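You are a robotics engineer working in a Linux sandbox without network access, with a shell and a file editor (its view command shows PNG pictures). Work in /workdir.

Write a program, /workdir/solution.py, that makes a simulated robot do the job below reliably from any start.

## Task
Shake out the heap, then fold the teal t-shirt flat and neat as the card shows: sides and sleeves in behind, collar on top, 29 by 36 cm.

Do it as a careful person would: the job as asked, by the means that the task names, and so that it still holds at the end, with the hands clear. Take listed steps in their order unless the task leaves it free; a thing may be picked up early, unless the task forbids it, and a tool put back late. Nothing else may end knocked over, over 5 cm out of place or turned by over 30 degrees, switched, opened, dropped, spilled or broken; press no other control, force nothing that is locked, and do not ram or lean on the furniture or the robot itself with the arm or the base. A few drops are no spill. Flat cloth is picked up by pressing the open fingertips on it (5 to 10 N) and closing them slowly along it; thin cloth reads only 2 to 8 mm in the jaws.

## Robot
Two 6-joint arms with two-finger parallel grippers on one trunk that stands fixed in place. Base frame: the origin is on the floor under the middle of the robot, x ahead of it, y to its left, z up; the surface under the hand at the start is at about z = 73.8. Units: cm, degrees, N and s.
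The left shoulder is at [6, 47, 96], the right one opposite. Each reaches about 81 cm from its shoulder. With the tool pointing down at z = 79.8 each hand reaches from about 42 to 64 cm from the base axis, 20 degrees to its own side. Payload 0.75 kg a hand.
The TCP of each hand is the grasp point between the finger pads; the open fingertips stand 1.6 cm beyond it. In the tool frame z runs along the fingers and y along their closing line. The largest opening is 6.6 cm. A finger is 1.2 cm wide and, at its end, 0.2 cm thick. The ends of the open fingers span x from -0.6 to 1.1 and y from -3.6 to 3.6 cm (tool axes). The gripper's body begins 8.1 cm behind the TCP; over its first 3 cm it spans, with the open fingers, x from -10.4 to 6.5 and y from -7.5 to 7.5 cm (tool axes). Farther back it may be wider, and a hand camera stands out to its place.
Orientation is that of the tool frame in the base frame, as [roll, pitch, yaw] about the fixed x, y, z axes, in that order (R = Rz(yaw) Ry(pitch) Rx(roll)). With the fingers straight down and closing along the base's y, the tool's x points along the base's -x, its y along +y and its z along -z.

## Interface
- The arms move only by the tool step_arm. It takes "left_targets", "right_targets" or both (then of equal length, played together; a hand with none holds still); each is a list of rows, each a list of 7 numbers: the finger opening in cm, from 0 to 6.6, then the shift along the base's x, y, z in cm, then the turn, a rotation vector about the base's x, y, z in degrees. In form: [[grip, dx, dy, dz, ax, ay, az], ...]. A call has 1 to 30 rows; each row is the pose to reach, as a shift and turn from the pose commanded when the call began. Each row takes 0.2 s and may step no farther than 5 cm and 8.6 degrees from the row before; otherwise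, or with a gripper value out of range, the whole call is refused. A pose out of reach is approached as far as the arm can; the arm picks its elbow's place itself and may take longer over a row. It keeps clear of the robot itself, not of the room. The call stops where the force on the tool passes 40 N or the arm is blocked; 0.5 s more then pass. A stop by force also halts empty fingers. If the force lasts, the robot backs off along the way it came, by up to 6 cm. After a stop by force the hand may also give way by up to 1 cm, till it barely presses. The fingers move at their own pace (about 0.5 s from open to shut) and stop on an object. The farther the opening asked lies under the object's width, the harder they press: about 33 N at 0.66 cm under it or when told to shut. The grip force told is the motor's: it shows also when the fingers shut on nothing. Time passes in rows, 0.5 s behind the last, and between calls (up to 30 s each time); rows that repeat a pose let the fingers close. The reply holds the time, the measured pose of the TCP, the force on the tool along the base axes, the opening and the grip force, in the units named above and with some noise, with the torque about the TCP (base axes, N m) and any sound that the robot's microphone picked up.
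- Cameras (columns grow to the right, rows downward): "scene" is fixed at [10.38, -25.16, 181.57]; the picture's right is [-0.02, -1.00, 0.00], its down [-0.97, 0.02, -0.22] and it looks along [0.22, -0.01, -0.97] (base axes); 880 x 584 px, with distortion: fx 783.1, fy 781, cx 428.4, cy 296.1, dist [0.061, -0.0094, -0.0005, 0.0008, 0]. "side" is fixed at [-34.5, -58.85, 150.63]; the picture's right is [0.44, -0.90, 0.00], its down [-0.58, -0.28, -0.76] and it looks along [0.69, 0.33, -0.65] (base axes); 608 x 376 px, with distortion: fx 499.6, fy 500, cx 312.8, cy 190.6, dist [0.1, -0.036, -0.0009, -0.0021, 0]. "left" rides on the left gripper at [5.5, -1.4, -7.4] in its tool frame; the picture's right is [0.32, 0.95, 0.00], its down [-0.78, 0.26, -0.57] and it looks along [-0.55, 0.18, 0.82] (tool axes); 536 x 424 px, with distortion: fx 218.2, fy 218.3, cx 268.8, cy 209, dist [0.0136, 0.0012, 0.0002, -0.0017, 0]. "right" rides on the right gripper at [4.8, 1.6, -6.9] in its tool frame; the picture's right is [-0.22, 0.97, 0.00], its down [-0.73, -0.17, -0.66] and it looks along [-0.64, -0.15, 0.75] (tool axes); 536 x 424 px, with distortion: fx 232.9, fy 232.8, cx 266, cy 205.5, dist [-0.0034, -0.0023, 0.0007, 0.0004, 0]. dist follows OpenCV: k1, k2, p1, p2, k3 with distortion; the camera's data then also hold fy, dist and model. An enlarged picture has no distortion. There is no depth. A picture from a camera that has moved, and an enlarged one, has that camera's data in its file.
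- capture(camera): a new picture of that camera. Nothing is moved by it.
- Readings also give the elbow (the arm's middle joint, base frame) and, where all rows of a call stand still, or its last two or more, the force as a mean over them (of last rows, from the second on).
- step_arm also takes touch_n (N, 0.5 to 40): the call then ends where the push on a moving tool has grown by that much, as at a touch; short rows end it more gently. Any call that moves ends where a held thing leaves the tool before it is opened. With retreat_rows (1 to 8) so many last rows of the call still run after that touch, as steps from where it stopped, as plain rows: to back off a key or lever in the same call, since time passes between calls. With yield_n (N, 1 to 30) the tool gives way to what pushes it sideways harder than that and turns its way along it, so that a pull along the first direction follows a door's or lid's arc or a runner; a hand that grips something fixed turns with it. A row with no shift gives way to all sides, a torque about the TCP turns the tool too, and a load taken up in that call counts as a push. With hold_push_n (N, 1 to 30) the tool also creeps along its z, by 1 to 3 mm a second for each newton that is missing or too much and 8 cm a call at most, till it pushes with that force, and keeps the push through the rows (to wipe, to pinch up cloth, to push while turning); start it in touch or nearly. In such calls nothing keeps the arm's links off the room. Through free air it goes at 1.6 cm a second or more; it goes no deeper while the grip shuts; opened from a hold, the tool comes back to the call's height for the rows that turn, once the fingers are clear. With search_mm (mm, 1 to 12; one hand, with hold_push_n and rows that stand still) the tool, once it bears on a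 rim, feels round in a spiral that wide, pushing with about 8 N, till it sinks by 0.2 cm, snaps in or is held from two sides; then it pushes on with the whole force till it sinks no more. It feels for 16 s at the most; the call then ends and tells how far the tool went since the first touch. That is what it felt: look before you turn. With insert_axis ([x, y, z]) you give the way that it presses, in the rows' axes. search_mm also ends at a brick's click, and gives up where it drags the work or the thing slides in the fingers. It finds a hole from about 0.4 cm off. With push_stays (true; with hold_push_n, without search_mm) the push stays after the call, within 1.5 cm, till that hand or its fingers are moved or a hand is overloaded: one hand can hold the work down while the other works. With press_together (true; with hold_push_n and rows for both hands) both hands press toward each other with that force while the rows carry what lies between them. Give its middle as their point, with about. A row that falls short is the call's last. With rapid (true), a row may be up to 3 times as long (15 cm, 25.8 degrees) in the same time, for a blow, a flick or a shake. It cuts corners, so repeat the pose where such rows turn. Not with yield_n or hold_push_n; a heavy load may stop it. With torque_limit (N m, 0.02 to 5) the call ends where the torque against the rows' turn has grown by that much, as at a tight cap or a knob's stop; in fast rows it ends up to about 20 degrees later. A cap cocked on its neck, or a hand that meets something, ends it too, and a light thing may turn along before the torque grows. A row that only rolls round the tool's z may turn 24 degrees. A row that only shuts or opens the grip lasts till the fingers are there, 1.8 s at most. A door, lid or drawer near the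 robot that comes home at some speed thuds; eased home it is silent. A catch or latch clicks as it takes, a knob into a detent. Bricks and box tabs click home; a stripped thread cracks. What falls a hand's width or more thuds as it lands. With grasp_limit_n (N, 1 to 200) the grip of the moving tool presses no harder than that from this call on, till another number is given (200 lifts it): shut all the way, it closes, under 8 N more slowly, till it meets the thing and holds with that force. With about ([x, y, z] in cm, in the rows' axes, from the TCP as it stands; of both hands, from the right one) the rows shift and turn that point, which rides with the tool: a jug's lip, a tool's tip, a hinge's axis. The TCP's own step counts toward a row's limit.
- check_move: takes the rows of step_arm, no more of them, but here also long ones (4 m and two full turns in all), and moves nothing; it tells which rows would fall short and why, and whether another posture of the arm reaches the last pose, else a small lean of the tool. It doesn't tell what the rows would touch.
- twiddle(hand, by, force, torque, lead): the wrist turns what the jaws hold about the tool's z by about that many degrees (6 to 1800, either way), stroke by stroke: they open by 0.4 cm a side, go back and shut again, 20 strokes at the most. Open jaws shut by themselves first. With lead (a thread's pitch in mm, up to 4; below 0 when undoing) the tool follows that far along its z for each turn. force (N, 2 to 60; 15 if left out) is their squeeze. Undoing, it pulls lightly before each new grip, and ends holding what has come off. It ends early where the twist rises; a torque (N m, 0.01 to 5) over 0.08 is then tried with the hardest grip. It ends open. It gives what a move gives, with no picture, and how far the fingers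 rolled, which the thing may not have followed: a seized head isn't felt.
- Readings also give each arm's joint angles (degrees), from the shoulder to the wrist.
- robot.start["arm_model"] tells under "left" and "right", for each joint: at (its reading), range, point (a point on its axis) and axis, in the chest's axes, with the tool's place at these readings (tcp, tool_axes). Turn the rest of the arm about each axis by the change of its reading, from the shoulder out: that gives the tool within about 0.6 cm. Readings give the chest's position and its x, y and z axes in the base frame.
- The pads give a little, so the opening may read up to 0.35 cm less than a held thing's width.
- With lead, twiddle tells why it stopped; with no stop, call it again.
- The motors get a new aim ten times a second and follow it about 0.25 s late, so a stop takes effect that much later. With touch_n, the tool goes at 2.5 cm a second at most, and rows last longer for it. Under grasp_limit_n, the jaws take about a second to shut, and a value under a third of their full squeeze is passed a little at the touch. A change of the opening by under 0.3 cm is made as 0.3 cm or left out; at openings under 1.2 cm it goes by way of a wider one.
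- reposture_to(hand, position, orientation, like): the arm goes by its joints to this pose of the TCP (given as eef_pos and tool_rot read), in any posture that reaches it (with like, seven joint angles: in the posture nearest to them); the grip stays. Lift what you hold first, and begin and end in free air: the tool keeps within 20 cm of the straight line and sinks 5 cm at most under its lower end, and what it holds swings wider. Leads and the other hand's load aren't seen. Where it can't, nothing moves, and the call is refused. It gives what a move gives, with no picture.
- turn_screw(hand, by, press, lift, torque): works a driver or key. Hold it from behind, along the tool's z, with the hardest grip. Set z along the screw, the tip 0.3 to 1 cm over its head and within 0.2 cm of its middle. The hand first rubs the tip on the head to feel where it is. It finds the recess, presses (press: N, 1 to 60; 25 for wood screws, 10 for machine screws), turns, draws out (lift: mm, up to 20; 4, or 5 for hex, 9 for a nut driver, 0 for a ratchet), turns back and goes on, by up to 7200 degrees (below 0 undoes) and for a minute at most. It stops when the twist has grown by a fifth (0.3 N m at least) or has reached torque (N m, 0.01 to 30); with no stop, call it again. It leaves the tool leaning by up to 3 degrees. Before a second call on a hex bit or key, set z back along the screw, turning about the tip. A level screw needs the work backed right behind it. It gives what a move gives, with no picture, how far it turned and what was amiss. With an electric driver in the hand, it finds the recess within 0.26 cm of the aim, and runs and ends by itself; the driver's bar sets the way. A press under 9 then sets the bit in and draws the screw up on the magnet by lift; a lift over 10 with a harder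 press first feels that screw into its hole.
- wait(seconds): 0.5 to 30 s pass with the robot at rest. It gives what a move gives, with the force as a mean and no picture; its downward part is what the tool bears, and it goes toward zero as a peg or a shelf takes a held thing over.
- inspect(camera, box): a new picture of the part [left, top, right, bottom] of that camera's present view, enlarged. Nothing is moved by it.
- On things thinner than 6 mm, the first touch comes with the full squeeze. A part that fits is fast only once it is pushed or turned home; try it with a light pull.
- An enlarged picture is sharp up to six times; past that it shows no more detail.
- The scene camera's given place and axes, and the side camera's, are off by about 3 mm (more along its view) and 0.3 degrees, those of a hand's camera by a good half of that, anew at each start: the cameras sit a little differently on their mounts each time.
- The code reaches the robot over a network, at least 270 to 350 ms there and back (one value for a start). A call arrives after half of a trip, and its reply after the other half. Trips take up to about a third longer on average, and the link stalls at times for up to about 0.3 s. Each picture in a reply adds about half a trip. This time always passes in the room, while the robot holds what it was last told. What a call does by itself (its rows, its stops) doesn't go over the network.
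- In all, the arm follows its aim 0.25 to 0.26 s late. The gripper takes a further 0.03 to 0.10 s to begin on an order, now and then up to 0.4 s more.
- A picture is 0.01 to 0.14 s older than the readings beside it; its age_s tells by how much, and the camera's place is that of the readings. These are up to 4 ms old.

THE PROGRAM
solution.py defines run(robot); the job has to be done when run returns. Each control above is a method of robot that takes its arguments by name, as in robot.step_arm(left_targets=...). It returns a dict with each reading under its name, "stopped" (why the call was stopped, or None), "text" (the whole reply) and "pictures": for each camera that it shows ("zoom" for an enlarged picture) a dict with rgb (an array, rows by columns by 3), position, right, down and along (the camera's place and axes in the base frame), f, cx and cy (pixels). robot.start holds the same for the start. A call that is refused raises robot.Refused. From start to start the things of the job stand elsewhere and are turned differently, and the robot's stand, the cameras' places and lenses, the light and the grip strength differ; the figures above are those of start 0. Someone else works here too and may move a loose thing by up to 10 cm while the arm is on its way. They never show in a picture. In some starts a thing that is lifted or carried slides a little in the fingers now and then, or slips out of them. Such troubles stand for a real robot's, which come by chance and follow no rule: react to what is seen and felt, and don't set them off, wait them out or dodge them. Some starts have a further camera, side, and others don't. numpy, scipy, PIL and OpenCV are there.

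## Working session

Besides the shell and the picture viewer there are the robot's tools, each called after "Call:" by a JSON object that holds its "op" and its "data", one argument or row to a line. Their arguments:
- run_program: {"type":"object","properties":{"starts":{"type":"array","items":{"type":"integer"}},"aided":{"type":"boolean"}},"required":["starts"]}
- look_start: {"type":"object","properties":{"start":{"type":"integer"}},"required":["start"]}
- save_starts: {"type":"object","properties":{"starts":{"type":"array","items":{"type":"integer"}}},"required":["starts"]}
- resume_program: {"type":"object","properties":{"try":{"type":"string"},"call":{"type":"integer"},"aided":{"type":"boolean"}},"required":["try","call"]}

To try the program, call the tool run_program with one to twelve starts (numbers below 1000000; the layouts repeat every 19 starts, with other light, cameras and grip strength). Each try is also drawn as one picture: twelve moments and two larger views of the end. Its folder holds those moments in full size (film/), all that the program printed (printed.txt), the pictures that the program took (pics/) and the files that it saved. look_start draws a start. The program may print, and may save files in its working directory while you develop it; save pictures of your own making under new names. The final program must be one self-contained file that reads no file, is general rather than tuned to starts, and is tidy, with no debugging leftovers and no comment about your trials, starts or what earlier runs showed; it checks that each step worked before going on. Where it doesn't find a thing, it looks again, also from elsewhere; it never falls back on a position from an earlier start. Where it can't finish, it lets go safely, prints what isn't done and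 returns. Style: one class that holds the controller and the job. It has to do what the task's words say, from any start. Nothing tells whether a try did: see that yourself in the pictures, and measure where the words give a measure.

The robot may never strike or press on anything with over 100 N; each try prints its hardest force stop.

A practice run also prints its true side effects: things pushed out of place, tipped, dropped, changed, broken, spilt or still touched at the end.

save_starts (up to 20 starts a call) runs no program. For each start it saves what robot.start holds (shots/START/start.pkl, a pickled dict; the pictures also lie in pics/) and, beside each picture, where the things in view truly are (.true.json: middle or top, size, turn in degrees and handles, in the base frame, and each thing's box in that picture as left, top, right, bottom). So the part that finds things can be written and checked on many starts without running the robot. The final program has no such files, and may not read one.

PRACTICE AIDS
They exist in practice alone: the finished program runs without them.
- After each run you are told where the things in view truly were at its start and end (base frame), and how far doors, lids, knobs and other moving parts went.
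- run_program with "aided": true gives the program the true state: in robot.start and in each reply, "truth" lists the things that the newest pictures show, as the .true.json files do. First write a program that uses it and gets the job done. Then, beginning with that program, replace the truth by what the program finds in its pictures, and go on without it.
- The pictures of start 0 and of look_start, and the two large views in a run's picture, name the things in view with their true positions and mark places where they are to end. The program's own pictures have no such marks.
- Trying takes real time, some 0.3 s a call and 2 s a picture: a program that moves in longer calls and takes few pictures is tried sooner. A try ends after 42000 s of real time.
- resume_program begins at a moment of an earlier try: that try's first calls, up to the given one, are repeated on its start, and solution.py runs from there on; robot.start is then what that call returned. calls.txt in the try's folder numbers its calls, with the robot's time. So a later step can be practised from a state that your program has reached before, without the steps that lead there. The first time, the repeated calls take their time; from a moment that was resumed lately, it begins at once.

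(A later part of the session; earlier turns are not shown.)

View /workdir/view/a.png

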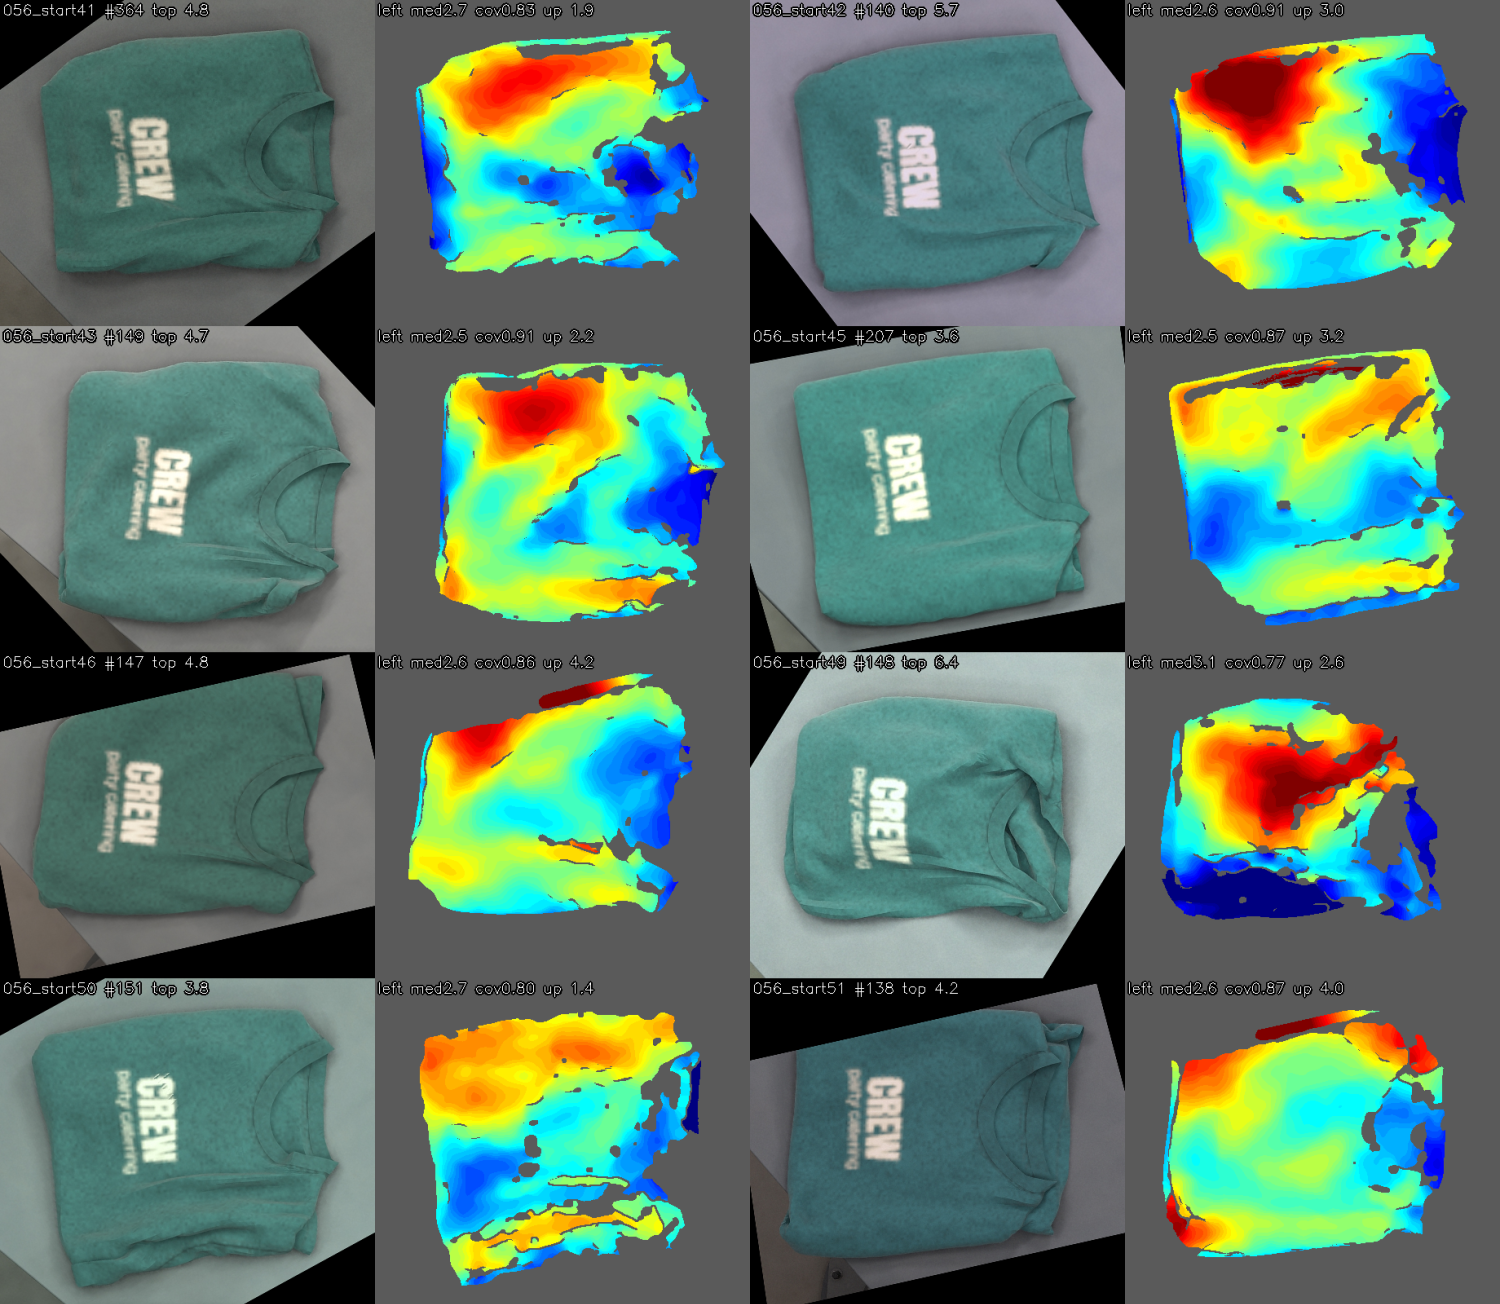

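```bash
cd /workdir; wc -l src/*.py; cat src/a_head.py; cat src/b_motion.py
```

```text
  186 src/a_head.py
  290 src/b_motion.py
  267 src/c_vision.py
  192 src/d_unfold.py
  141 src/devwrap.py
  122 src/e_fold.py
   27 src/z_tail.py
 1225 total
"""Shakes out a heaped t-shirt and folds it to 29 by 36 cm, front and collar on top.

Lengths are in cm, angles in degrees, places in the robot's base frame.
"""
import contextlib
import itertools
import re

import cv2
import numpy as np
from scipy import ndimage, optimize
from scipy.spatial.transform import Rotation

HANDS = ("left", "right")
OTHER = {"left": "right", "right": "left"}
SIDE = {"left": 1, "right": -1}
OPEN = 6.6
FINGERTIP = 1.6
UPPER_ARM, HAND_LENGTH = 30.3, 20.0
TABLE_REACH = 71.0
TABLE_WIDTH, PLATE_FRONT = 70.0, 18.0
MIDDLE = np.array([45.0, -7.0])
UP = np.array([0.0, 0.0, 1.0])
FINGERS_DOWN = Rotation.from_euler("xyz", [180, 0, 180], degrees=True)

WIDTH, LENGTH, TOLERANCE, STICKS_OUT, STANDS_UP = 29.0, 36.0, 2.5, 1.5, 1.9
HEM_WIDTH, SHIRT_LENGTH, SLEEVE_SPAN, SLEEVES_TO_HEM, COLLAR_TO_PRINT = 47.5, 68.5, 69.0, 55.0, 18.0
PRINT_TO_CREASE, HELD_LINE, FRONT, LEAD, FLARE = 15.8, 10.9, 24.3, 9.5, 24
BALANCE = 1.4

LAST_START = 1200.0

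CARD_WIDTH, CARD_DEPTH, CARD_HEIGHT = 36.0, 10.5, 19.6

# The table is mapped from above: rows run toward the robot, columns to its right.
MAP_CORNER, MAP_SCALE, MAP_SHAPE = np.array([105.0, 60.0]), 4, (400, 520)
GRID = MAP_CORNER - np.moveaxis(np.indices(MAP_SHAPE), 0, -1) / MAP_SCALE


class Setback(Exception):
    """A step did not work; the job has to go back to an earlier one."""


def norm(v):
    return np.linalg.norm(v, axis=-1)


def unit(v):
    return np.asarray(v, float) / max(norm(v), 1e-9)


def heading(v):
    return float(np.degrees(np.arctan2(v[1], v[0])))


def along(angle):
    return np.stack([np.cos(np.radians(angle)), np.sin(np.radians(angle))], -1)


def frame(angle):
    """The rows are the directions ahead and to the left."""
    return along(np.array([angle, angle + 90.0]))


def wrap(angle, period=360.0):
    return (angle + period / 2) % period - period / 2


def at_height(xy, z):
    xy = np.asarray(xy, float)[..., :2]
    return np.concatenate([xy, np.zeros_like(xy[..., :1]) + np.asarray(z)[..., None]], -1)


def attitude(azimuth, tilt=0.0, spin=0.0):
    """Fingers leaning by tilt toward azimuth, and spun about their own axis."""
    return Rotation.from_euler("ZYZ", [azimuth, -tilt, spin], degrees=True) * FINGERS_DOWN


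def disc(radius):
    size = 2 * round(radius * MAP_SCALE) + 1
    return cv2.getStructuringElement(cv2.MORPH_ELLIPSE, (size, size))


def largest(mask):
    count, labels, stats, _ = cv2.connectedComponentsWithStats(mask.astype(np.uint8))
    return labels == 1 + np.argmax(stats[1:, 4]) if count > 1 else np.zeros(mask.shape, bool)


def sample(image, pixels):
    """An image's values at (column, row) places."""
    pixels = np.asarray(pixels, float)
    values = ndimage.map_coordinates(image, pixels.reshape(-1, 2).T[::-1], np.float32, order=1, mode="nearest")
    return values.reshape(pixels.shape[:-1]).astype(float)


def lookup(table_map, xy):
    return sample(table_map, ((MAP_CORNER - xy) * MAP_SCALE)[..., ::-1])


def project(camera, points):
    """Pixels of points in a picture, and whether they fall inside it."""
    offset = points - camera["position"]
    depth = offset @ camera["along"]
    x, y = (np.clip(offset @ camera[axis] / np.maximum(depth, 1e-3), -1.7, 1.7) for axis in ("right", "down"))
    r2 = x * x + y * y
    k1, k2, p1, p2, k3 = np.zeros(5) if camera.get("dist") is None else camera["dist"]
    radial = 1 + r2 * (k1 + r2 * (k2 + r2 * k3))
    column = camera["cx"] + camera["f"] * (x * radial + 2 * p1 * x * y + p2 * (r2 + 2 * x * x))
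    row = camera["cy"] + (camera.get("fy") or camera["f"]) * (y * radial + p1 * (r2 + 2 * y * y) + 2 * p2 * x * y)
    rows, columns = camera["rgb"].shape[:2]
    inside = (depth > 1) & (1 + 3 * k1 * r2 + 5 * k2 * r2 ** 2 > 0.2)
    inside &= (column > 1) & (column < columns - 2) & (row > 1) & (row < rows - 2)
    return np.stack([column, row], -1), inside


def tints(rgb):
    """How red and how blue each pixel is against its green."""
    logs = np.log(cv2.GaussianBlur(rgb.astype(np.float32), (0, 0), 0.8) + 4)
    return logs[..., 0] - logs[..., 1], logs[..., 2] - logs[..., 1]


def weave(camera, points):
    """The fine grain that a picture shows on a millimetre grid of points."""
    light = np.log(cv2.remap(camera["rgb"][..., 1], project(camera, points)[0].astype(np.float32), None, cv2.INTER_CUBIC) + np.float32(4))
    grain = cv2.GaussianBlur(light, (0, 0), 1) - cv2.GaussianBlur(light, (0, 0), 3.5)
    return grain / np.sqrt(cv2.GaussianBlur(grain * grain, (0, 0), 5) + 1e-6)


def turned_to_match(camera, fixed, points, cloth):
    """The camera, turned so that it agrees with a fixed one about the cloth that lies near a grid of points."""
    patches, searched = np.pad(weave(fixed, points), 15), np.pad(weave(camera, points), 85)
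    matches = []
    for row, column in 15 * np.argwhere(cloth[::15, ::15]):
        _, likeness, _, best = cv2.minMaxLoc(cv2.matchTemplate(
            searched[row:row + 171, column:column + 171], patches[row:row + 31, column:column + 31], cv2.TM_CCORR_NORMED))
        if likeness > 0.5:
            matches.append((points[row, column], points[row, column] + at_height(best[::-1], 70) / 10 - 7))
    if len(matches) < 10:
        return camera
    places, found = np.swapaxes(matches, 0, 1)
    first, second = places - fixed["position"], found - camera["position"]

    def misfit(change):
        rays, eye = Rotation.from_rotvec(change[:3]).apply(second), camera["position"] + change[3] * second.mean(0)
        miss = (eye + rays * (places - eye)[:, 2:] / rays[:, 2:] - places) @ [1, 1j, 0]
        heights = miss / ((first / first[:, 2:] - rays / rays[:, 2:]) @ [1, 1j, 0])
        return np.append(heights.imag, 0.1 * heights.real)

    change = np.zeros(4)
    for scale in (1.2, 0.4, 0.1):
        change = optimize.least_squares(misfit, change, loss="cauchy", f_scale=scale, x_scale=0.02).x
    axes = {axis: Rotation.from_rotvec(change[:3]).apply(camera[axis]) for axis in ("right", "down", "along")}
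    return camera | axes | {"position": camera["position"] + change[3] * second.mean(0)}


def card_likeness(camera):
    """Positive where a picture shows lettered cream paper, negative elsewhere."""
    warm = cv2.GaussianBlur(camera["red"] / 2 - camera["blue"], (0, 0), 1.5)
    light = np.log(camera["rgb"][..., 0] + np.float32(4))
    light -= np.median(light[(abs(warm) < 0.03) & (light > np.percentile(light, 35))])
    paper = cv2.morphologyEx(light, cv2.MORPH_CLOSE, np.ones((5, 5)))
    cream = (warm > 0.05) & (paper > -0.1)
    cream &= cv2.blur((cream & (paper - light > 0.15)).astype(np.float32), (31, 31)) > 0.04
    return cream - np.float32(0.35)


def shortfall(margin, wanted, weight=1.0):
    return weight * np.maximum(wanted - margin, 0) ** 2


class ShirtFolder:
    def __init__(self, robot):
        self.robot = robot
        self.reading = robot.start
        self.shoulder = {hand: np.array([6.0, 47.0 * SIDE[hand], 96.0]) for hand in HANDS}
        self.aim, self.turn, self.grip = {}, {}, {hand: OPEN for hand in HANDS}
        self.adopt_pose(HANDS)
        self.twist = dict.fromkeys(HANDS, 0.0)
        self.table, self.touches = 73.8, []
        self.grey = {}
        self.camera_skew = {hand: np.zeros(3) for hand in HANDS}
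        self.viewpoints = itertools.cycle((0, 8, -8))
        self.edges = self.card = None
        self.on_table = self.off_card = self.access = None
        self.shirt = self.known = self.lettering = None

    # ---------------------------------------------------------------- moving the arms

    def call(self, control, **arguments):
        reply = getattr(self.robot, control)(**arguments)
        if "left_eef_pos" in reply:
            self.reading = reply
        return reply

    def measured_pose(self, hand):
        return (np.array(self.reading[hand + "_eef_pos"], float),
                Rotation.from_euler("xyz", self.reading[hand + "_tool_rot"], degrees=True))

    def adopt_pose(self, hands):
        for hand in hands:
            self.aim[hand], self.turn[hand] = self.measured_pose(hand)

    def azimuth(self, hand, place):
        return heading(np.asarray(place)[:2] - self.shoulder[hand][:2])

    def facing(self, hand, place, turn):
        """The way that a hand would face if its fingers were brought upright."""
        azimuth = self.azimuth(hand, place)
        fingers = turn.apply(UP)
        tilt = np.degrees(np.arctan2(fingers[:2] @ along(azimuth), -fingers[2]))
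        closing = (attitude(azimuth, tilt).inv() * turn).apply([0, 1.0, 0])
        return azimuth + np.degrees(np.arctan2(closing[0], closing[1]))

    def posture(self, hand, place, fingers):
        """The angles at shoulder, elbow and wrist that put the TCP at a place, for each direction of the fingers."""
        wrist = place - HAND_LENGTH * fingers - self.shoulder[hand]
        out = np.maximum(norm(wrist[..., :2]), 1e-6)
        bend = np.arccos(np.minimum(norm(wrist) / (2 * UPPER_ARM), 1))
        slope = np.arctan2(out, wrist[..., 2])
        forearm, under = (at_height(wrist[..., :2] * (np.sin(angle) / out)[..., None], np.cos(angle))
                          for angle in (slope + bend, slope + bend + np.pi / 2))
        wrist_bend = np.arccos(np.clip((forearm * fingers).sum(-1), -1, 1)) * np.sign((under * fingers).sum(-1))
        return np.degrees([slope - bend, 2 * bend, wrist_bend])

    def reaches(self, hand, place, fingers):
        shoulder, elbow, wrist = self.posture(hand, place, fingers)
        return (shoulder < 79) & (elbow > 26) & (wrist > 17) & (wrist < 120)

    def rows_needed(self, hand, start, end, rapid):
        """How many rows a step between two poses takes. An outstretched arm is slow to lift."""
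        longest, widest = (14, 20) if rapid else (4.5, 8)
        shift, out = end[0] - start[0], norm((end[0] - self.shoulder[hand])[:2])
        before, after = (self.posture(hand, pose[0], pose[1].apply(UP))[0] for pose in (start, end))
        return 1 + int(max(norm(shift) / longest, np.degrees((end[1] * start[1].inv()).magnitude()) / widest,
                           abs(shift[2]) / np.interp(out, [50, 60], [14, 5]), (before - after) / np.interp(out, [54, 60, 68], [30, 10, 5])))

    def tilts(self, hand, place, toward=None):
        """The tilts of the fingers with which a place is reached."""
        tilts = np.arange(0, np.clip(43 + 4 * (place[2] - self.table - 3), 43, 134))
        way = along(self.azimuth(hand, place) if toward is None else toward)
        fingers = at_height(np.sin(np.radians(tilts))[:, None] * way, -np.cos(np.radians(tilts)))
        tilts = tilts[self.reaches(hand, place, fingers)]
        return tilts[tilts - np.arange(len(tilts)) == tilts[0]] if len(tilts) else tilts

    def track(self, hand, legs, counts):
        """One hand's rows along the legs. Where a leg names no rotation, the fingers hang as upright as they can."""
        places, facings = [self.aim[hand]], [self.facing(hand, self.aim[hand], self.turn[hand])]
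        grips, fixed = [self.grip[hand]], {0: self.turn[hand]}
        for leg, count in zip(legs, counts):
            place, turn, grip = (*leg.get(hand, (places[-1], fixed.get(len(places) - 1))), None, None)[:3]
            if isinstance(turn, Rotation):
                fixed[len(places) - 1 + count], turn = turn, self.facing(hand, place, turn)
            places += list(np.linspace(places[-1], place, count + 1)[1:])
            facings += list(np.linspace(facings[-1], facings[-1] if turn is None else turn, count + 1)[1:])
            grip = grips[-1] if grip is None else grip
            grips += list(np.linspace(grips[-1] if min(grip, grips[-1]) > 0 else grip, grip, count + 1)[1:])
        spans = []
        for row in range(len(places)):
            place = places[row]
            for _ in range(60):
                tilts = self.tilts(hand, place)
                if len(tilts):
                    break
                place = place + 0.5 * unit((self.shoulder[hand] - place) * [1, 1, place[2] > self.shoulder[hand][2]])
            spans.append(tilts[[0, -1]] if len(tilts) else (0, 0))
            if row not in fixed:
                places[row] = place
        least, most = np.transpose(spans)
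        rows = np.arange(len(places))
        tilts = np.minimum((least - 6.0 * abs(rows[:, None] - rows)).max(1), most)
        azimuths = [self.azimuth(hand, place) for place in places]
        turns = [attitude(azimuth, tilt, facing - azimuth) for azimuth, tilt, facing in zip(azimuths, tilts, facings)]
        track, first = [], 0
        for count in counts:
            last = first + count
            start, end = (fixed.get(row, turns[row]) for row in (first, last))
            direct = first in fixed and last in fixed and (end * start.inv()).magnitude() < 0.5
            extra = [(start * turns[first].inv()).as_rotvec(), (end * turns[last].inv()).as_rotvec()]
            for row in range(first + 1, last + 1):
                share = (row - first) / count
                if direct:
                    turn = Rotation.from_rotvec(share * (end * start.inv()).as_rotvec()) * start
                else:
                    turn = Rotation.from_rotvec(extra[0] + share * (extra[1] - extra[0])) * turns[row]
                track.append((places[row], turn, grips[row]))
            first = last
        return track

    def move(self, *legs, **options):
        """Moves through legs. A leg gives hands their (place, facing or rotation, grip), and may set
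        the length of a row ("step") or the least number of rows ("rows")."""
        hands = [hand for hand in HANDS if any(hand in leg for leg in legs)]
        now = {hand: (self.aim[hand], self.facing(hand, self.aim[hand], self.turn[hand])) for hand in hands}
        counts = []
        for leg in legs:
            count = leg.get("rows", 1)
            for hand in set(hands) & set(leg):
                place, turn = (*leg[hand], None)[:2]
                facing = self.facing(hand, place, turn) if isinstance(turn, Rotation) else turn
                facing = now[hand][1] if facing is None else facing
                count = max(count, norm(place - now[hand][0]) / leg.get("step", 8), abs(facing - now[hand][1]) / 14)
                now[hand] = place, facing
            counts.append(int(np.ceil(count)))
        tracks = {hand: self.track(hand, legs, counts) for hand in hands}
        options.setdefault("rapid", "hold_push_n" not in options)
        options.setdefault("grasp_limit_n", 200)
        rows, before = [], {hand: (self.aim[hand], self.turn[hand]) for hand in hands}
        for row in range(sum(counts)):
            after = {hand: tracks[hand][row] for hand in hands}
            shift = {hand: after[hand][0] - before[hand][0] for hand in hands}
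            swing = {hand: (after[hand][1] * before[hand][1].inv()).as_rotvec() for hand in hands}
            parts = max(self.rows_needed(hand, before[hand], after[hand], options["rapid"]) for hand in hands)
            for share in np.arange(1, parts + 1) / parts:
                rows.append({hand: (before[hand][0] + share * shift[hand],
                                    Rotation.from_rotvec(share * swing[hand]) * before[hand][1],
                                    after[hand][2]) for hand in hands})
            before = after
        self.play(rows, options)

    def play(self, rows, options):
        """Sends rows to the robot, and goes on behind any row that falls short."""
        while rows:
            part = rows[:30]
            targets = {hand + "_targets": [[float(np.clip(grip, 0, OPEN)), *map(float, place - self.aim[hand]),
                                            *map(float, (turn * self.turn[hand].inv()).as_rotvec(degrees=True))]
                                           for place, turn, grip in (row[hand] for row in part)] for hand in part[0]}
            reply = self.call("step_arm", **targets, **options)
            short = dict(re.findall(r"(left|right) hand out of reach, approached as far as the arm can: rows? (\d+)", reply["text"]))
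            ended = re.findall(r"row (\d+)", reply["stopped"] or "") or list(short.values()) or [len(part)]
            done = int(np.clip(max(map(int, ended)), 1, len(part)))
            for hand, pose in part[done - 1].items():
                self.aim[hand], self.turn[hand], self.grip[hand] = pose
            astray = part[0] if reply["stopped"] else short
            self.adopt_pose(astray)
            if reply["stopped"] and "left the tool" not in reply["stopped"]:
                raise Setback(reply["stopped"])
            rows = rows[done:]
            if astray and rows:
                return self.move(*({**row, "step": 14} for row in rows[min(2, len(rows) - 1):]), **options)

    def above(self, xy, height):
        return at_height(xy, self.table + height)

    def lookout(self, hand):
        """Where a hand is out of the way and its camera sees the table."""
        return self.above([48, 48 * SIDE[hand] - 4], 44), attitude(-80 * SIDE[hand], 22), OPEN

    def withdraw(self, hands=HANDS):
        inward = {hand: self.aim[hand] + 0.05 * (self.shoulder[hand] - self.aim[hand]) for hand in hands}
        return ({hand: (at_height(inward[hand], max(self.aim[hand][2], self.table + 28)),) for hand in hands},
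                {**{hand: self.lookout(hand) for hand in hands}, "step": 10})

    def pair(self, centre, way, span, height, flare=0, **leg):
        """A leg with the hands span apart across the direction way, turned to that line as they took the cloth.
        With flare, the left hand turns the cloth's edge ahead of it outward."""
        for hand in HANDS:
            place = self.above(centre + SIDE[hand] * span / 2 * along(way + 90), height)
            azimuth = self.azimuth(hand, place)
            facing = way - 90 * SIDE[hand] + self.twist[hand] + flare * (hand == "left")
            leg[hand] = place, np.clip(facing, azimuth - 125, azimuth + 125)
        return leg

    def sweep(self, origin, way, *stations, flare=0):
        """Legs for both hands through (ahead of origin, height, span, step) stations."""
        return [self.pair(origin + ahead * along(way), way, span, height, flare, step=step) for ahead, height, span, step in stations]

    def drape(self, start, way, span, length, height):
        """Legs that trail a hanging length of cloth onto the table from start on, till the hands are down at height.
        They run ahead of it, so that it is dragged a little and drawn out flat."""
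        drops = np.linspace(0, length - height, 2 + int((length - height) / 6.2))
        stations = [(drop + LEAD * (1 - np.exp(-drop / 6)), length - drop, span, 4.5) for drop in drops]
        return [self.pair(start, way, span, length + 6, step=7), {"rows": 3}, *self.sweep(start, way, *stations)]

    # ---------------------------------------------------------------- holding cloth

    def fingertips_at(self, hand, xy, facing):
        """The pose with both fingertips on the table at xy, facing as nearly that way as reach allows."""
        azimuth = self.azimuth(hand, xy)
        for toward in np.linspace(facing, azimuth, 11):
            tilts = self.tilts(hand, self.above(xy + along(azimuth), 0.3), toward)
            if len(tilts) > 8:
                break
        turn = attitude(toward, min(tilts[0] + min(tilts[0], 3), tilts[-1]) if len(tilts) else 42)
        return self.above(xy, 0) - FINGERTIP * turn.apply(UP), turn

    def seat(self, poses, openings, stop=1.2):
        """Sets open fingers down on the table, pressing lightly. On the way each hand's camera corrects its aim."""
        def hover(height, **leg):
            return {hand: (place + height * UP, turn, openings[hand]) for hand, (place, turn) in poses.items()} | leg

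        far = max(norm((self.aim[hand] - poses[hand][0])[:2]) for hand in poses) > 8
        approach = [{hand: (place + 24 * UP, self.facing(hand, place, turn), openings[hand])
                     for hand, (place, turn) in poses.items()} | {"step": 10}, hover(stop + 7, step=6)] if far else []
        self.move(*approach, hover(stop + 3, step=3))
        poses = {hand: (place + at_height(self.offset_seen(hand, place[:2]), 0), turn) for hand, (place, turn) in poses.items()}
        self.move(hover(stop + 2), hover(stop, step=1))
        for _ in range(6):
            self.adopt_pose(poses)
            before = dict(self.aim)
            self.move({hand: (at_height(place, self.aim[hand][2]), turn) for hand, (place, turn) in poses.items()},
                      {"rows": 7}, hold_push_n=5)
            self.adopt_pose(poses)
            if all(before[hand][2] - self.aim[hand][2] < (2.0 if self.reading[hand + "_force"][2] > 3.2 else 0.3) for hand in poses):
                break

    def pinch(self, spots, opening=4.0):
        """Pinches up flat cloth near its outline with one hand or both; spots gives each its (xy, facing)."""
        for attempt in range(3):
            self.seat({hand: self.fingertips_at(hand, *spot) for hand, spot in spots.items()},
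                      dict.fromkeys(spots, opening + 0.7 * attempt), 1.2 if self.touches else 2.0)
            self.touches += [(self.aim[hand] + FINGERTIP * self.turn[hand].apply(UP))[2] - 0.15 for hand in spots]
            self.table = float(np.percentile(self.touches, 25))
            self.shut({hand: -0.3 * UP for hand in spots}, 6)
            empty = [hand for hand in spots if not self.holds(hand)]
            if len(empty) != 1 or attempt == 2:
                break
            xy, facing = spots[empty[0]]
            self.look_closely(empty[0], xy)
            spots = {empty[0]: (self.rim_spot(empty[0], xy), facing)}
        self.check_hold(spots)

    def take(self, spots):
        """Pinches the shirt at a spot for each hand that is named, facing away from the shoulder."""
        arms = [np.linspace(self.shoulder[hand][:2], spots.get(hand, self.aim[hand][:2]), 30) for hand in HANDS]
        if norm(arms[0][:, None] - arms[1]).min() < 14 or any(lookup(self.access[hand], spots[hand]) < -2 for hand in spots):
            raise Setback("the shirt's corners lie out of reach")
        self.pinch({hand: (xy, self.azimuth(hand, xy)) for hand, xy in spots.items()})

    def shut(self, shifts, rows, **options):
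        """Closes seated fingers slowly, while each hand goes on by its shift, and lifts them a little."""
        goals = {hand: self.aim[hand] + shift for hand, shift in shifts.items()}
        self.move({hand: (goals[hand], self.turn[hand], 1.5) for hand in goals} | {"rows": rows},
                  {hand: (goals[hand] - 0.1 * UP, self.turn[hand], 0) for hand in goals},
                  {hand: (goals[hand] + 0.3 * UP, self.turn[hand]) for hand in goals} | {"rows": 4}, rapid=False, **options)
        self.adopt_pose(goals)
        self.move({hand: (self.aim[hand] + 5 * UP, self.turn[hand]) for hand in goals} | {"step": 1.7})
        for gentle in (12, 17, 7):
            slack = [hand for hand in goals if self.holds(hand) and self.reading[hand + "_grip_force"] < 18]
            for limit in (gentle, 200) if slack else ():
                self.move({hand: (self.aim[hand], self.turn[hand]) for hand in slack}, grasp_limit_n=limit)

    def holds(self, hand):
        return self.grip[hand] == 0 and self.reading[hand + "_gripper_width"] > 0.06

    def check_hold(self, hands=HANDS):
        for hand in hands:
            if not self.holds(hand):
                raise Setback(f"the {hand} hand has no cloth in it")

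    def note_hold(self):
        """Notes how the hands are turned to the line between them, and tells its centre, way and span."""
        line = (self.aim["left"] - self.aim["right"])[:2]
        way = wrap(heading(line) - 90)
        for hand in HANDS:
            self.twist[hand] = self.facing(hand, self.aim[hand], self.turn[hand]) - way + 90 * SIDE[hand]
        return self.aim["right"][:2] + line / 2, way, norm(line)

    def tension(self):
        line = unit(self.aim["left"] - self.aim["right"])
        return (np.array(self.reading["right_force"]) - self.reading["left_force"]) @ line / 2

    def let_go(self, out=2.0, hands=HANDS, rise=3.0):
        """Opens the hands, slips them off the cloth outward and takes them to their lookouts."""
        line = unit((self.aim["left"] - self.aim["right"]) * [1, 1, 0])
        self.move({hand: (self.aim[hand] + 0.3 * SIDE[hand] * line, self.turn[hand], 3.5) for hand in hands} | {"rows": 3},
                  {hand: (self.aim[hand] + out * SIDE[hand] * line + rise * UP,) for hand in hands} | {"step": 2},
                  *self.withdraw(hands))

    def put_down(self):
        """Brings whatever is held back to the middle of the table, and the hands to their lookouts."""
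        for hand in sorted(HANDS, key=self.holds):
            if self.holds(hand) and not self.holds(OTHER[hand]):
                self.move({hand: (at_height(self.aim[hand], max(self.aim[hand][2], self.table + 50)),)},
                          {hand: (self.above(MIDDLE, 70), self.azimuth(hand, MIDDLE))}, {hand: (self.above(MIDDLE, 9),), "step": 6})
            if self.grip[hand] < OPEN or norm(self.aim[hand] - self.lookout(hand)[0]) > 3:
                self.let_go(0, [hand])
```

```bash
cd /workdir; cat src/c_vision.py
```

```text
    # ---------------------------------------------------------------- seeing

    def picture(self, name, box=None):
        """A new picture, or an enlarged part of it, with how much like the shirt each of its pixels is."""
        reply = self.call("inspect", camera=name, box=box) if box else self.call("capture", camera=name)
        camera = dict(reply["pictures"]["zoom" if box else name], name=name)
        for key in ("position", "right", "down", "along"):
            camera[key] = np.asarray(camera[key], float)
        red, blue = tints(camera["rgb"])
        if name not in self.grey:
            pixels, inside = project(camera, self.above(GRID[120:320:4, 200:360:4], 0))
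            self.grey[name] = [float(np.percentile(sample(tint, pixels[inside]), 60)) for tint in (red, blue)]
        camera["red"], camera["blue"] = red - self.grey[name][0], blue - self.grey[name][1]
        threshold = np.interp(camera["rgb"][..., 1], [170, 230], [0.24, 0.13])
        camera["teal"] = np.clip(-1.9 - 2.4 * camera["red"] / threshold, 0, 1) * (abs(camera["blue"]) < 0.25) * (red < -0.05)
        return camera

    def view(self, camera, points, skew=None):
        """Pixels of points in a picture, and whether it shows them unhidden by the robot."""
        name = camera["name"]
        if name in HANDS:
            tcp, turn = self.measured_pose(name)
            skew = self.camera_skew[name] if skew is None else skew
            points = tcp + (points - tcp) @ Rotation.from_rotvec(skew, degrees=True).as_matrix()
        pixels, seen = project(camera, points)
        rays = points - camera["position"]
        rays /= norm(rays)[..., None]
        if name in HANDS:
            eye, rays = turn.inv().apply(camera["position"] - tcp), rays @ turn.as_matrix()
            gap = self.reading[name + "_gripper_width"] / 2
            for plane, end in ((2.2, -2.5), (1.2, 2.1), (-0.9, 2.1), (-2.2, -2.5)):
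                hit = eye + rays * (plane - eye[0]) / np.minimum(rays[..., :1], -1e-3)
                aside, ahead = abs(hit[..., 1]) - gap, hit[..., 2]
                seen &= ~((ahead < end) & (aside > -0.4) & (aside < 2 - 0.6 * ahead)) & (ahead > -7)
        else:
            for hand in HANDS:
                tcp, turn = self.measured_pose(hand)
                elbow, wrist = np.array(self.reading[hand + "_elbow"]), tcp - HAND_LENGTH * turn.apply(UP)
                links = [(self.shoulder[hand], elbow, 7), (elbow, wrist, 5.5), (wrist, tcp, 5),
                         (tcp + turn.apply([-5, 0, -10]), tcp + turn.apply([1, 0, -10]), 8.5)]
                for start, end, radius in links:
                    for ball in np.linspace(start, end, 2 + int(norm(end - start) / 6)) - camera["position"]:
                        seen &= ball @ ball - (rays @ ball) ** 2 > radius ** 2
        return pixels, seen

    def align(self, camera, shirt, known):
        """Finds by how much a hand's camera is turned, from the outline that the scene camera knows."""
        near = known & (cv2.dilate(shirt.astype(np.uint8), disc(10)) > 0) & (self.on_table > 1)
        points, wanted = self.above(GRID[::4, ::4][near[::4, ::4]], 0.8), shirt[::4, ::4][near[::4, ::4]]
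        skew = self.camera_skew[camera["name"]]
        for blur in (12, 4, 1.5):
            teal = cv2.GaussianBlur(camera["teal"], (0, 0), blur)
            seen = self.view(camera, points, skew)[1]

            def misfit(trial):
                return np.append(sample(teal, self.view(camera, points[seen], trial)[0]) - wanted[seen], 0.3 * trial)

            skew = optimize.least_squares(lambda trial: misfit(trial - 100), skew + 100, diff_step=1e-3, max_nfev=12).x - 100
        self.camera_skew[camera["name"]] = skew

    def survey(self, names=("scene", *HANDS), height=0.6):
        """Maps the shirt with the scene camera, and with the hands' cameras where that one sees nothing."""
        points = self.above(GRID, height)
        shirt, known = np.zeros(MAP_SHAPE, bool), np.zeros(MAP_SHAPE, bool)
        self.colours, steepest = np.zeros((*MAP_SHAPE, 3), np.uint8), np.zeros(MAP_SHAPE)
        for name in names:
            camera = self.picture(name)
            if name in HANDS and shirt.sum() > 600 * MAP_SCALE ** 2:
                self.align(camera, shirt, steepest > 1)
            pixels, seen = self.view(camera, points, None if "scene" in names else np.zeros(3))
            rays = camera["position"] - points
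            steep = seen * (rays[..., 2] / norm(rays) + (name == "scene")) * (GRID[..., 0] > PLATE_FRONT + 3)
            better = steep > np.maximum(steepest, 0.45)
            shirt[better] = sample(camera["teal"], pixels[better]) > 0.5
            self.colours[better] = cv2.remap(camera["rgb"], pixels.astype(np.float32), None, cv2.INTER_LINEAR)[better]
            steepest[better], known = steep[better], known | better
        whole = cv2.morphologyEx((shirt & (self.off_card > -1)).astype(np.uint8), cv2.MORPH_CLOSE, disc(1.0))
        hidden = ~known & (cv2.dilate(whole, disc(6)) > 0)
        self.shirt, self.known = largest(ndimage.binary_fill_holes(largest(whole) | hidden) & known), known
        green = np.median(self.colours[shirt, 1]) if shirt.any() else 255
        self.lettering = self.shirt & (self.colours[..., 0] > 1.1 * green)

    def look_closely(self, hand, xy):
        """Maps the shirt round xy with an empty hand's own camera."""
        azimuth = self.azimuth(hand, xy)
        self.move({hand: (at_height(self.aim[hand], max(self.aim[hand][2], self.table + 12)), None, OPEN), "step": 4},
                  {hand: (self.above(xy - 13 * along(azimuth), 15), azimuth)}, {"rows": 2})
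        self.survey([hand])

    def offset_seen(self, hand, xy):
        """How far off its mapped place the outline round xy lies, as the hand above it sees it."""
        camera = self.picture(hand)
        near = xy + np.mgrid[-8:8.1:0.4, -8:8.1:0.4].reshape(2, -1).T
        pixels, seen = self.view(camera, self.above(near, 0.5), np.zeros(3))
        seen &= (lookup(self.known, near) > 0.9) & (lookup(self.on_table, near) > 0)
        weights = np.exp(-norm(near[seen] - xy) ** 2 / 32)
        shifts = np.mgrid[-4:4.1:0.2, -4:4.1:0.2].reshape(2, -1).T
        misfit = abs(lookup(self.shirt, near[seen] - shifts[:, None]) - sample(camera["teal"], pixels[seen])) @ weights
        return shifts[np.argmin(misfit + 2.5 * norm(shifts) ** 2)]

    def corner(self, cost):
        """The place on the outline that is the sharpest for its cost."""
        bare = self.known & ~self.shirt
        rim = self.shirt & ndimage.binary_dilation(bare)
        if not rim.any():
            raise Setback("the shirt's outline was not found")
        filled = 1 - cv2.filter2D(bare.astype(np.float32), -1, disc(6) / disc(6).sum())[rim]
        return GRID[rim][np.argmin(filled + cost(GRID[rim]))]

    def inside(self, tip, depth=2.8):
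        """Where to pinch the shirt at a place on its outline."""
        return tip + depth * unit(GRID[self.shirt & (norm(GRID - tip) < 5)].mean(0) - tip)

    def rim_spot(self, hand, xy, depth=2.8):
        """Where a hand can pinch the corner near xy."""
        tip = self.corner(lambda places: 0.04 * norm(places - xy) + shortfall(lookup(self.access[hand], places), 0, 0.05))
        return self.inside(tip, depth)

    def find_tip(self, hand):
        """The shirt's nearest point, if it is in plain view."""
        points = GRID[self.shirt & (self.access[hand] > 0)]
        tip = points[np.argmin(points[:, 0])] if len(points) else None
        return tip if len(points) and self.known[norm(GRID - tip) < 3].all() else None

    def is_hem(self, left, right):
        """Whether the shirt lies as a flat oblong behind these two corners."""
        width = norm(left - right)
        local = np.mgrid[-6:14, -30:31].reshape(2, -1).T
        margin = np.minimum(local[:, 0], width / 2 - abs(local[:, 1]))
        cloth = lookup(self.shirt, (left + right) / 2 + local @ frame(heading(left - right) - 90))
        return (-8.5 < width - HEM_WIDTH < 2.5 and cloth[margin > 2.5].mean() > 0.985
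                and cloth[(margin < -2.5) & (local[:, 0] < 10)].mean() < 0.05)

    def shows_print(self):
        return self.lettering.sum() > 25 * MAP_SCALE ** 2

    def find_print(self, way):
        """The middle of the print's top edge and the direction from collar to hem, which is roughly way."""
        points = GRID[self.lettering & largest(cv2.dilate(self.lettering.astype(np.uint8), disc(1.0)))]
        if len(points) < 30 * MAP_SCALE ** 2:
            return None

        def crispness(trial):
            profile = np.histogram((points - points.mean(0)) @ along(trial), np.arange(-12, 12, 0.02))[0]
            return np.sum(ndimage.gaussian_filter1d(profile.astype(float), 12, order=1) ** 2)

        way = max(way + np.arange(-30, 30, 0.5), key=crispness)
        down, across = frame(way) @ points.T
        top = np.percentile(down, 3)
        ends = np.percentile(across[down < top + 4], [1, 99])
        return [top, ends.mean()] @ frame(way), way

    def reach_of_cloth(self, start, way):
        """How far the shirt goes on from start in the direction way."""
        steps = np.arange(0, 60, 0.1)
        return float(steps[np.argmax(lookup(self.shirt, start + steps[:, None] * along(way)) < 0.5)])

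    def relief(self):
        """How far the folded shirt's top stands up over its usual level, from its weave as two cameras see it."""
        def enlarged(name):
            camera = self.picture(name)
            pixels = self.view(camera, self.above(GRID[self.shirt], 2))[0]
            box = np.clip([pixels.min(0) - 12, pixels.max(0) + 12], 0, camera["rgb"].shape[1::-1])
            return self.picture(name, [int(limit) for limit in box.flat])

        centre = GRID[self.shirt].mean(0)
        grid = centre + np.moveaxis(np.mgrid[-21:21:0.1, -23:23:0.1], 0, -1)
        cloth, levels = lookup(self.shirt, grid) > 0.5, np.arange(-0.5, 7, 0.1)
        fixed, facing = enlarged("scene"), self.azimuth("left", centre)
        for back, height, tilt in ((26, 44, 17), (16, 40, 8), (22, 34, 18)):
            self.move({"left": (self.above(centre - back * along(facing), height), attitude(facing, tilt))}, {"rows": 2})
            camera = turned_to_match(enlarged("left"), fixed, self.above(grid, 2.5), cloth)
            likeness = np.array([cv2.GaussianBlur(weave(fixed, self.above(grid, level)) * weave(camera, self.above(grid, level)), (0, 0), 6)
                                 for level in levels])
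            heights = levels[likeness.argmax(0)]
            sure = cloth & (likeness.max(0) > 0.3) & (ndimage.morphological_gradient(heights, 3) < 0.35)
            labels = ndimage.label(sure)[0]
            sure &= np.bincount(labels.flat)[labels] > 700
            if sure.sum() > 0.6 * cloth.sum():
                return np.percentile(heights[sure], 99.7) - np.median(heights[sure])
        return None

    def find_edge(self, cameras, start, ways):
        """Finds an edge that passes near start, as (x, y, way), with the bluish table top to its right."""
        offsets, lengths = np.arange(-18, 18, 0.5), np.arange(3, 60, 1.0)
        right = along(ways - 90)[:, None, None]
        line = start + offsets[:, None, None] * right + lengths[:, None] * along(ways)[:, None, None]
        for camera in cameras:
            cool = cv2.GaussianBlur(camera["blue"] - camera["red"] / 2, (0, 0), 1)
            cloth = cv2.dilate(camera["teal"], np.ones((7, 7)))
            (inner, seen), (outer, also) = (self.view(camera, self.above(line + aside * right, 0)) for aside in (1, -1))
            seen &= also & (sample(cloth, inner) + sample(cloth, outer) < 0.2) & (sample(cool, inner) > -0.06)
            score = (np.clip(sample(cool, inner) - sample(cool, outer), -0.05, 0.05) * seen).sum(2) / 0.05
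            score = ndimage.uniform_filter1d(score, 3, axis=1)
            if score.max() > 8:
                turn, shift = np.unravel_index(score.argmax(), score.shape)
                return np.append(start + offsets[shift] * along(ways[turn] - 90), ways[turn])
        raise Setback("an edge of the table was not found")

    def find_card(self, cameras):
        """Finds the card as (far end of its foot, heading of its foot), in scene pictures with the arm in several places."""
        cream = np.max([card_likeness(camera) for camera in cameras], 0)
        back, rise = (a.ravel() for a in np.meshgrid(np.arange(-3.5, CARD_WIDTH, 2.0), np.arange(-0.17, 1, 0.08)))
        sign = np.where((back > 0) & (rise > 0), 1, -1)

        def score(trials):
            foot, way = trials[:, None, :2], trials[:, None, 2]
            xy = foot - back[:, None] * along(way) + (rise * CARD_DEPTH)[:, None] * along(way - 90)
            pixels, seen = project(cameras[0], self.above(xy, rise * CARD_HEIGHT))
            return (sample(cream, pixels) * sign * seen).sum(1)

        best = np.array([48.0, -40.0, 45.0])
        for steps, reach in (((2.5, 2.5, 5), 9), ((0.6, 0.6, 1.2), 5)):
            trials = best + (np.indices([2 * reach + 1] * 3).reshape(3, -1).T - reach) * steps
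            scores = score(trials)
            best = trials[scores.argmax()]
        if scores.max() < 15:
            raise Setback("the card was not found")
        return best

    def map_table(self):
        """Maps how far each place is inside the table's edge, off the card, and within each hand's access."""
        self.on_table = np.min([(GRID - edge[:2]) @ along(edge[2] - 90) for edge in self.edges], 0)
        foot, axes = self.card[:2], np.array([-along(self.card[2]), along(self.card[2] - 90)])
        outside = abs((GRID - foot) @ axes.T - [CARD_WIDTH / 2, 7]) - [CARD_WIDTH / 2, 7]
        self.off_card = norm(np.maximum(outside, 0)) + np.minimum(outside.max(-1), 0)

        def off_board(xy, height):
            local, slope = at_height((xy - foot) @ axes.T, height), np.array([0, CARD_DEPTH, CARD_HEIGHT])
            nearest = np.clip(local @ slope / (slope @ slope), 0, 1)[..., None] * slope
            nearest[..., 0] = np.clip(local[..., 0], 0, CARD_WIDTH)
            return norm(local - nearest)

        self.access = {}
        for hand in HANDS:
            offset = GRID - self.shoulder[hand][:2]
            out = np.maximum(norm(offset), 1)
            tilt = np.radians(np.clip((out - 52) * 2.1, 0, 42))
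            margins = [TABLE_REACH - out, out - 28, self.on_table - 2, GRID[..., 0] - np.maximum(26, 6 + 0.37 * abs(offset[..., 1]))]
            for up_hand, up_arm, radius in ((0, 0, 4), (12, 0, 9), (21, 0, 5), (21, 7, 3)):
                xy = GRID - offset * ((up_hand * np.sin(tilt) + up_arm) / out)[..., None]
                margins.append(off_board(xy, up_hand * np.cos(tilt) + 0.45 * up_arm) - radius)
            self.access[hand] = np.min(margins, 0)

    def find_room(self):
        """Finds the table's edges and the card. Each time it is called, the hands look from another place."""
        shift = next(self.viewpoints)
        place, turn, grip = self.lookout("left")
        self.move(self.withdraw()[0], {"left": (place - [abs(shift), shift, 0], turn, grip),
                                       "right": (self.above([12 + shift, -18], 40), 80.0), "step": 10})
        cameras = [self.picture("scene"), self.picture("left")]
        left = self.find_edge(cameras, np.array([PLATE_FRONT, 0]), np.arange(25, 66, 1.0))
        far = self.find_edge(cameras, left[:2] + TABLE_WIDTH * along(left[2]), left[2:] - 90)
        self.edges = left, far, left + [*TABLE_WIDTH * along(left[2] - 90), 180]
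        self.move(self.withdraw()[1])
        self.card = self.find_card([cameras[0], self.picture("scene")])
        self.map_table()

    def best_place(self, usual, cost):
        """The place and direction near the usual (x, y, way) that suit a lay best. The cost is given a
        function that turns (ahead, left) offsets into places, for all candidates at once."""
        changes = np.mgrid[-12:13, -14:15, -20:21:2].reshape(3, -1).T
        centre, way = usual[:2] + changes[:, :2] * 1.0, usual[2] + changes[:, 2] * 1.0
        costs = cost(lambda ahead, left: centre + ahead * along(way) + left * along(way + 90))
        best = np.argmin(costs + changes ** 2 @ [0.03, 0.03, 0.01])
        return centre[best], way[best]
```

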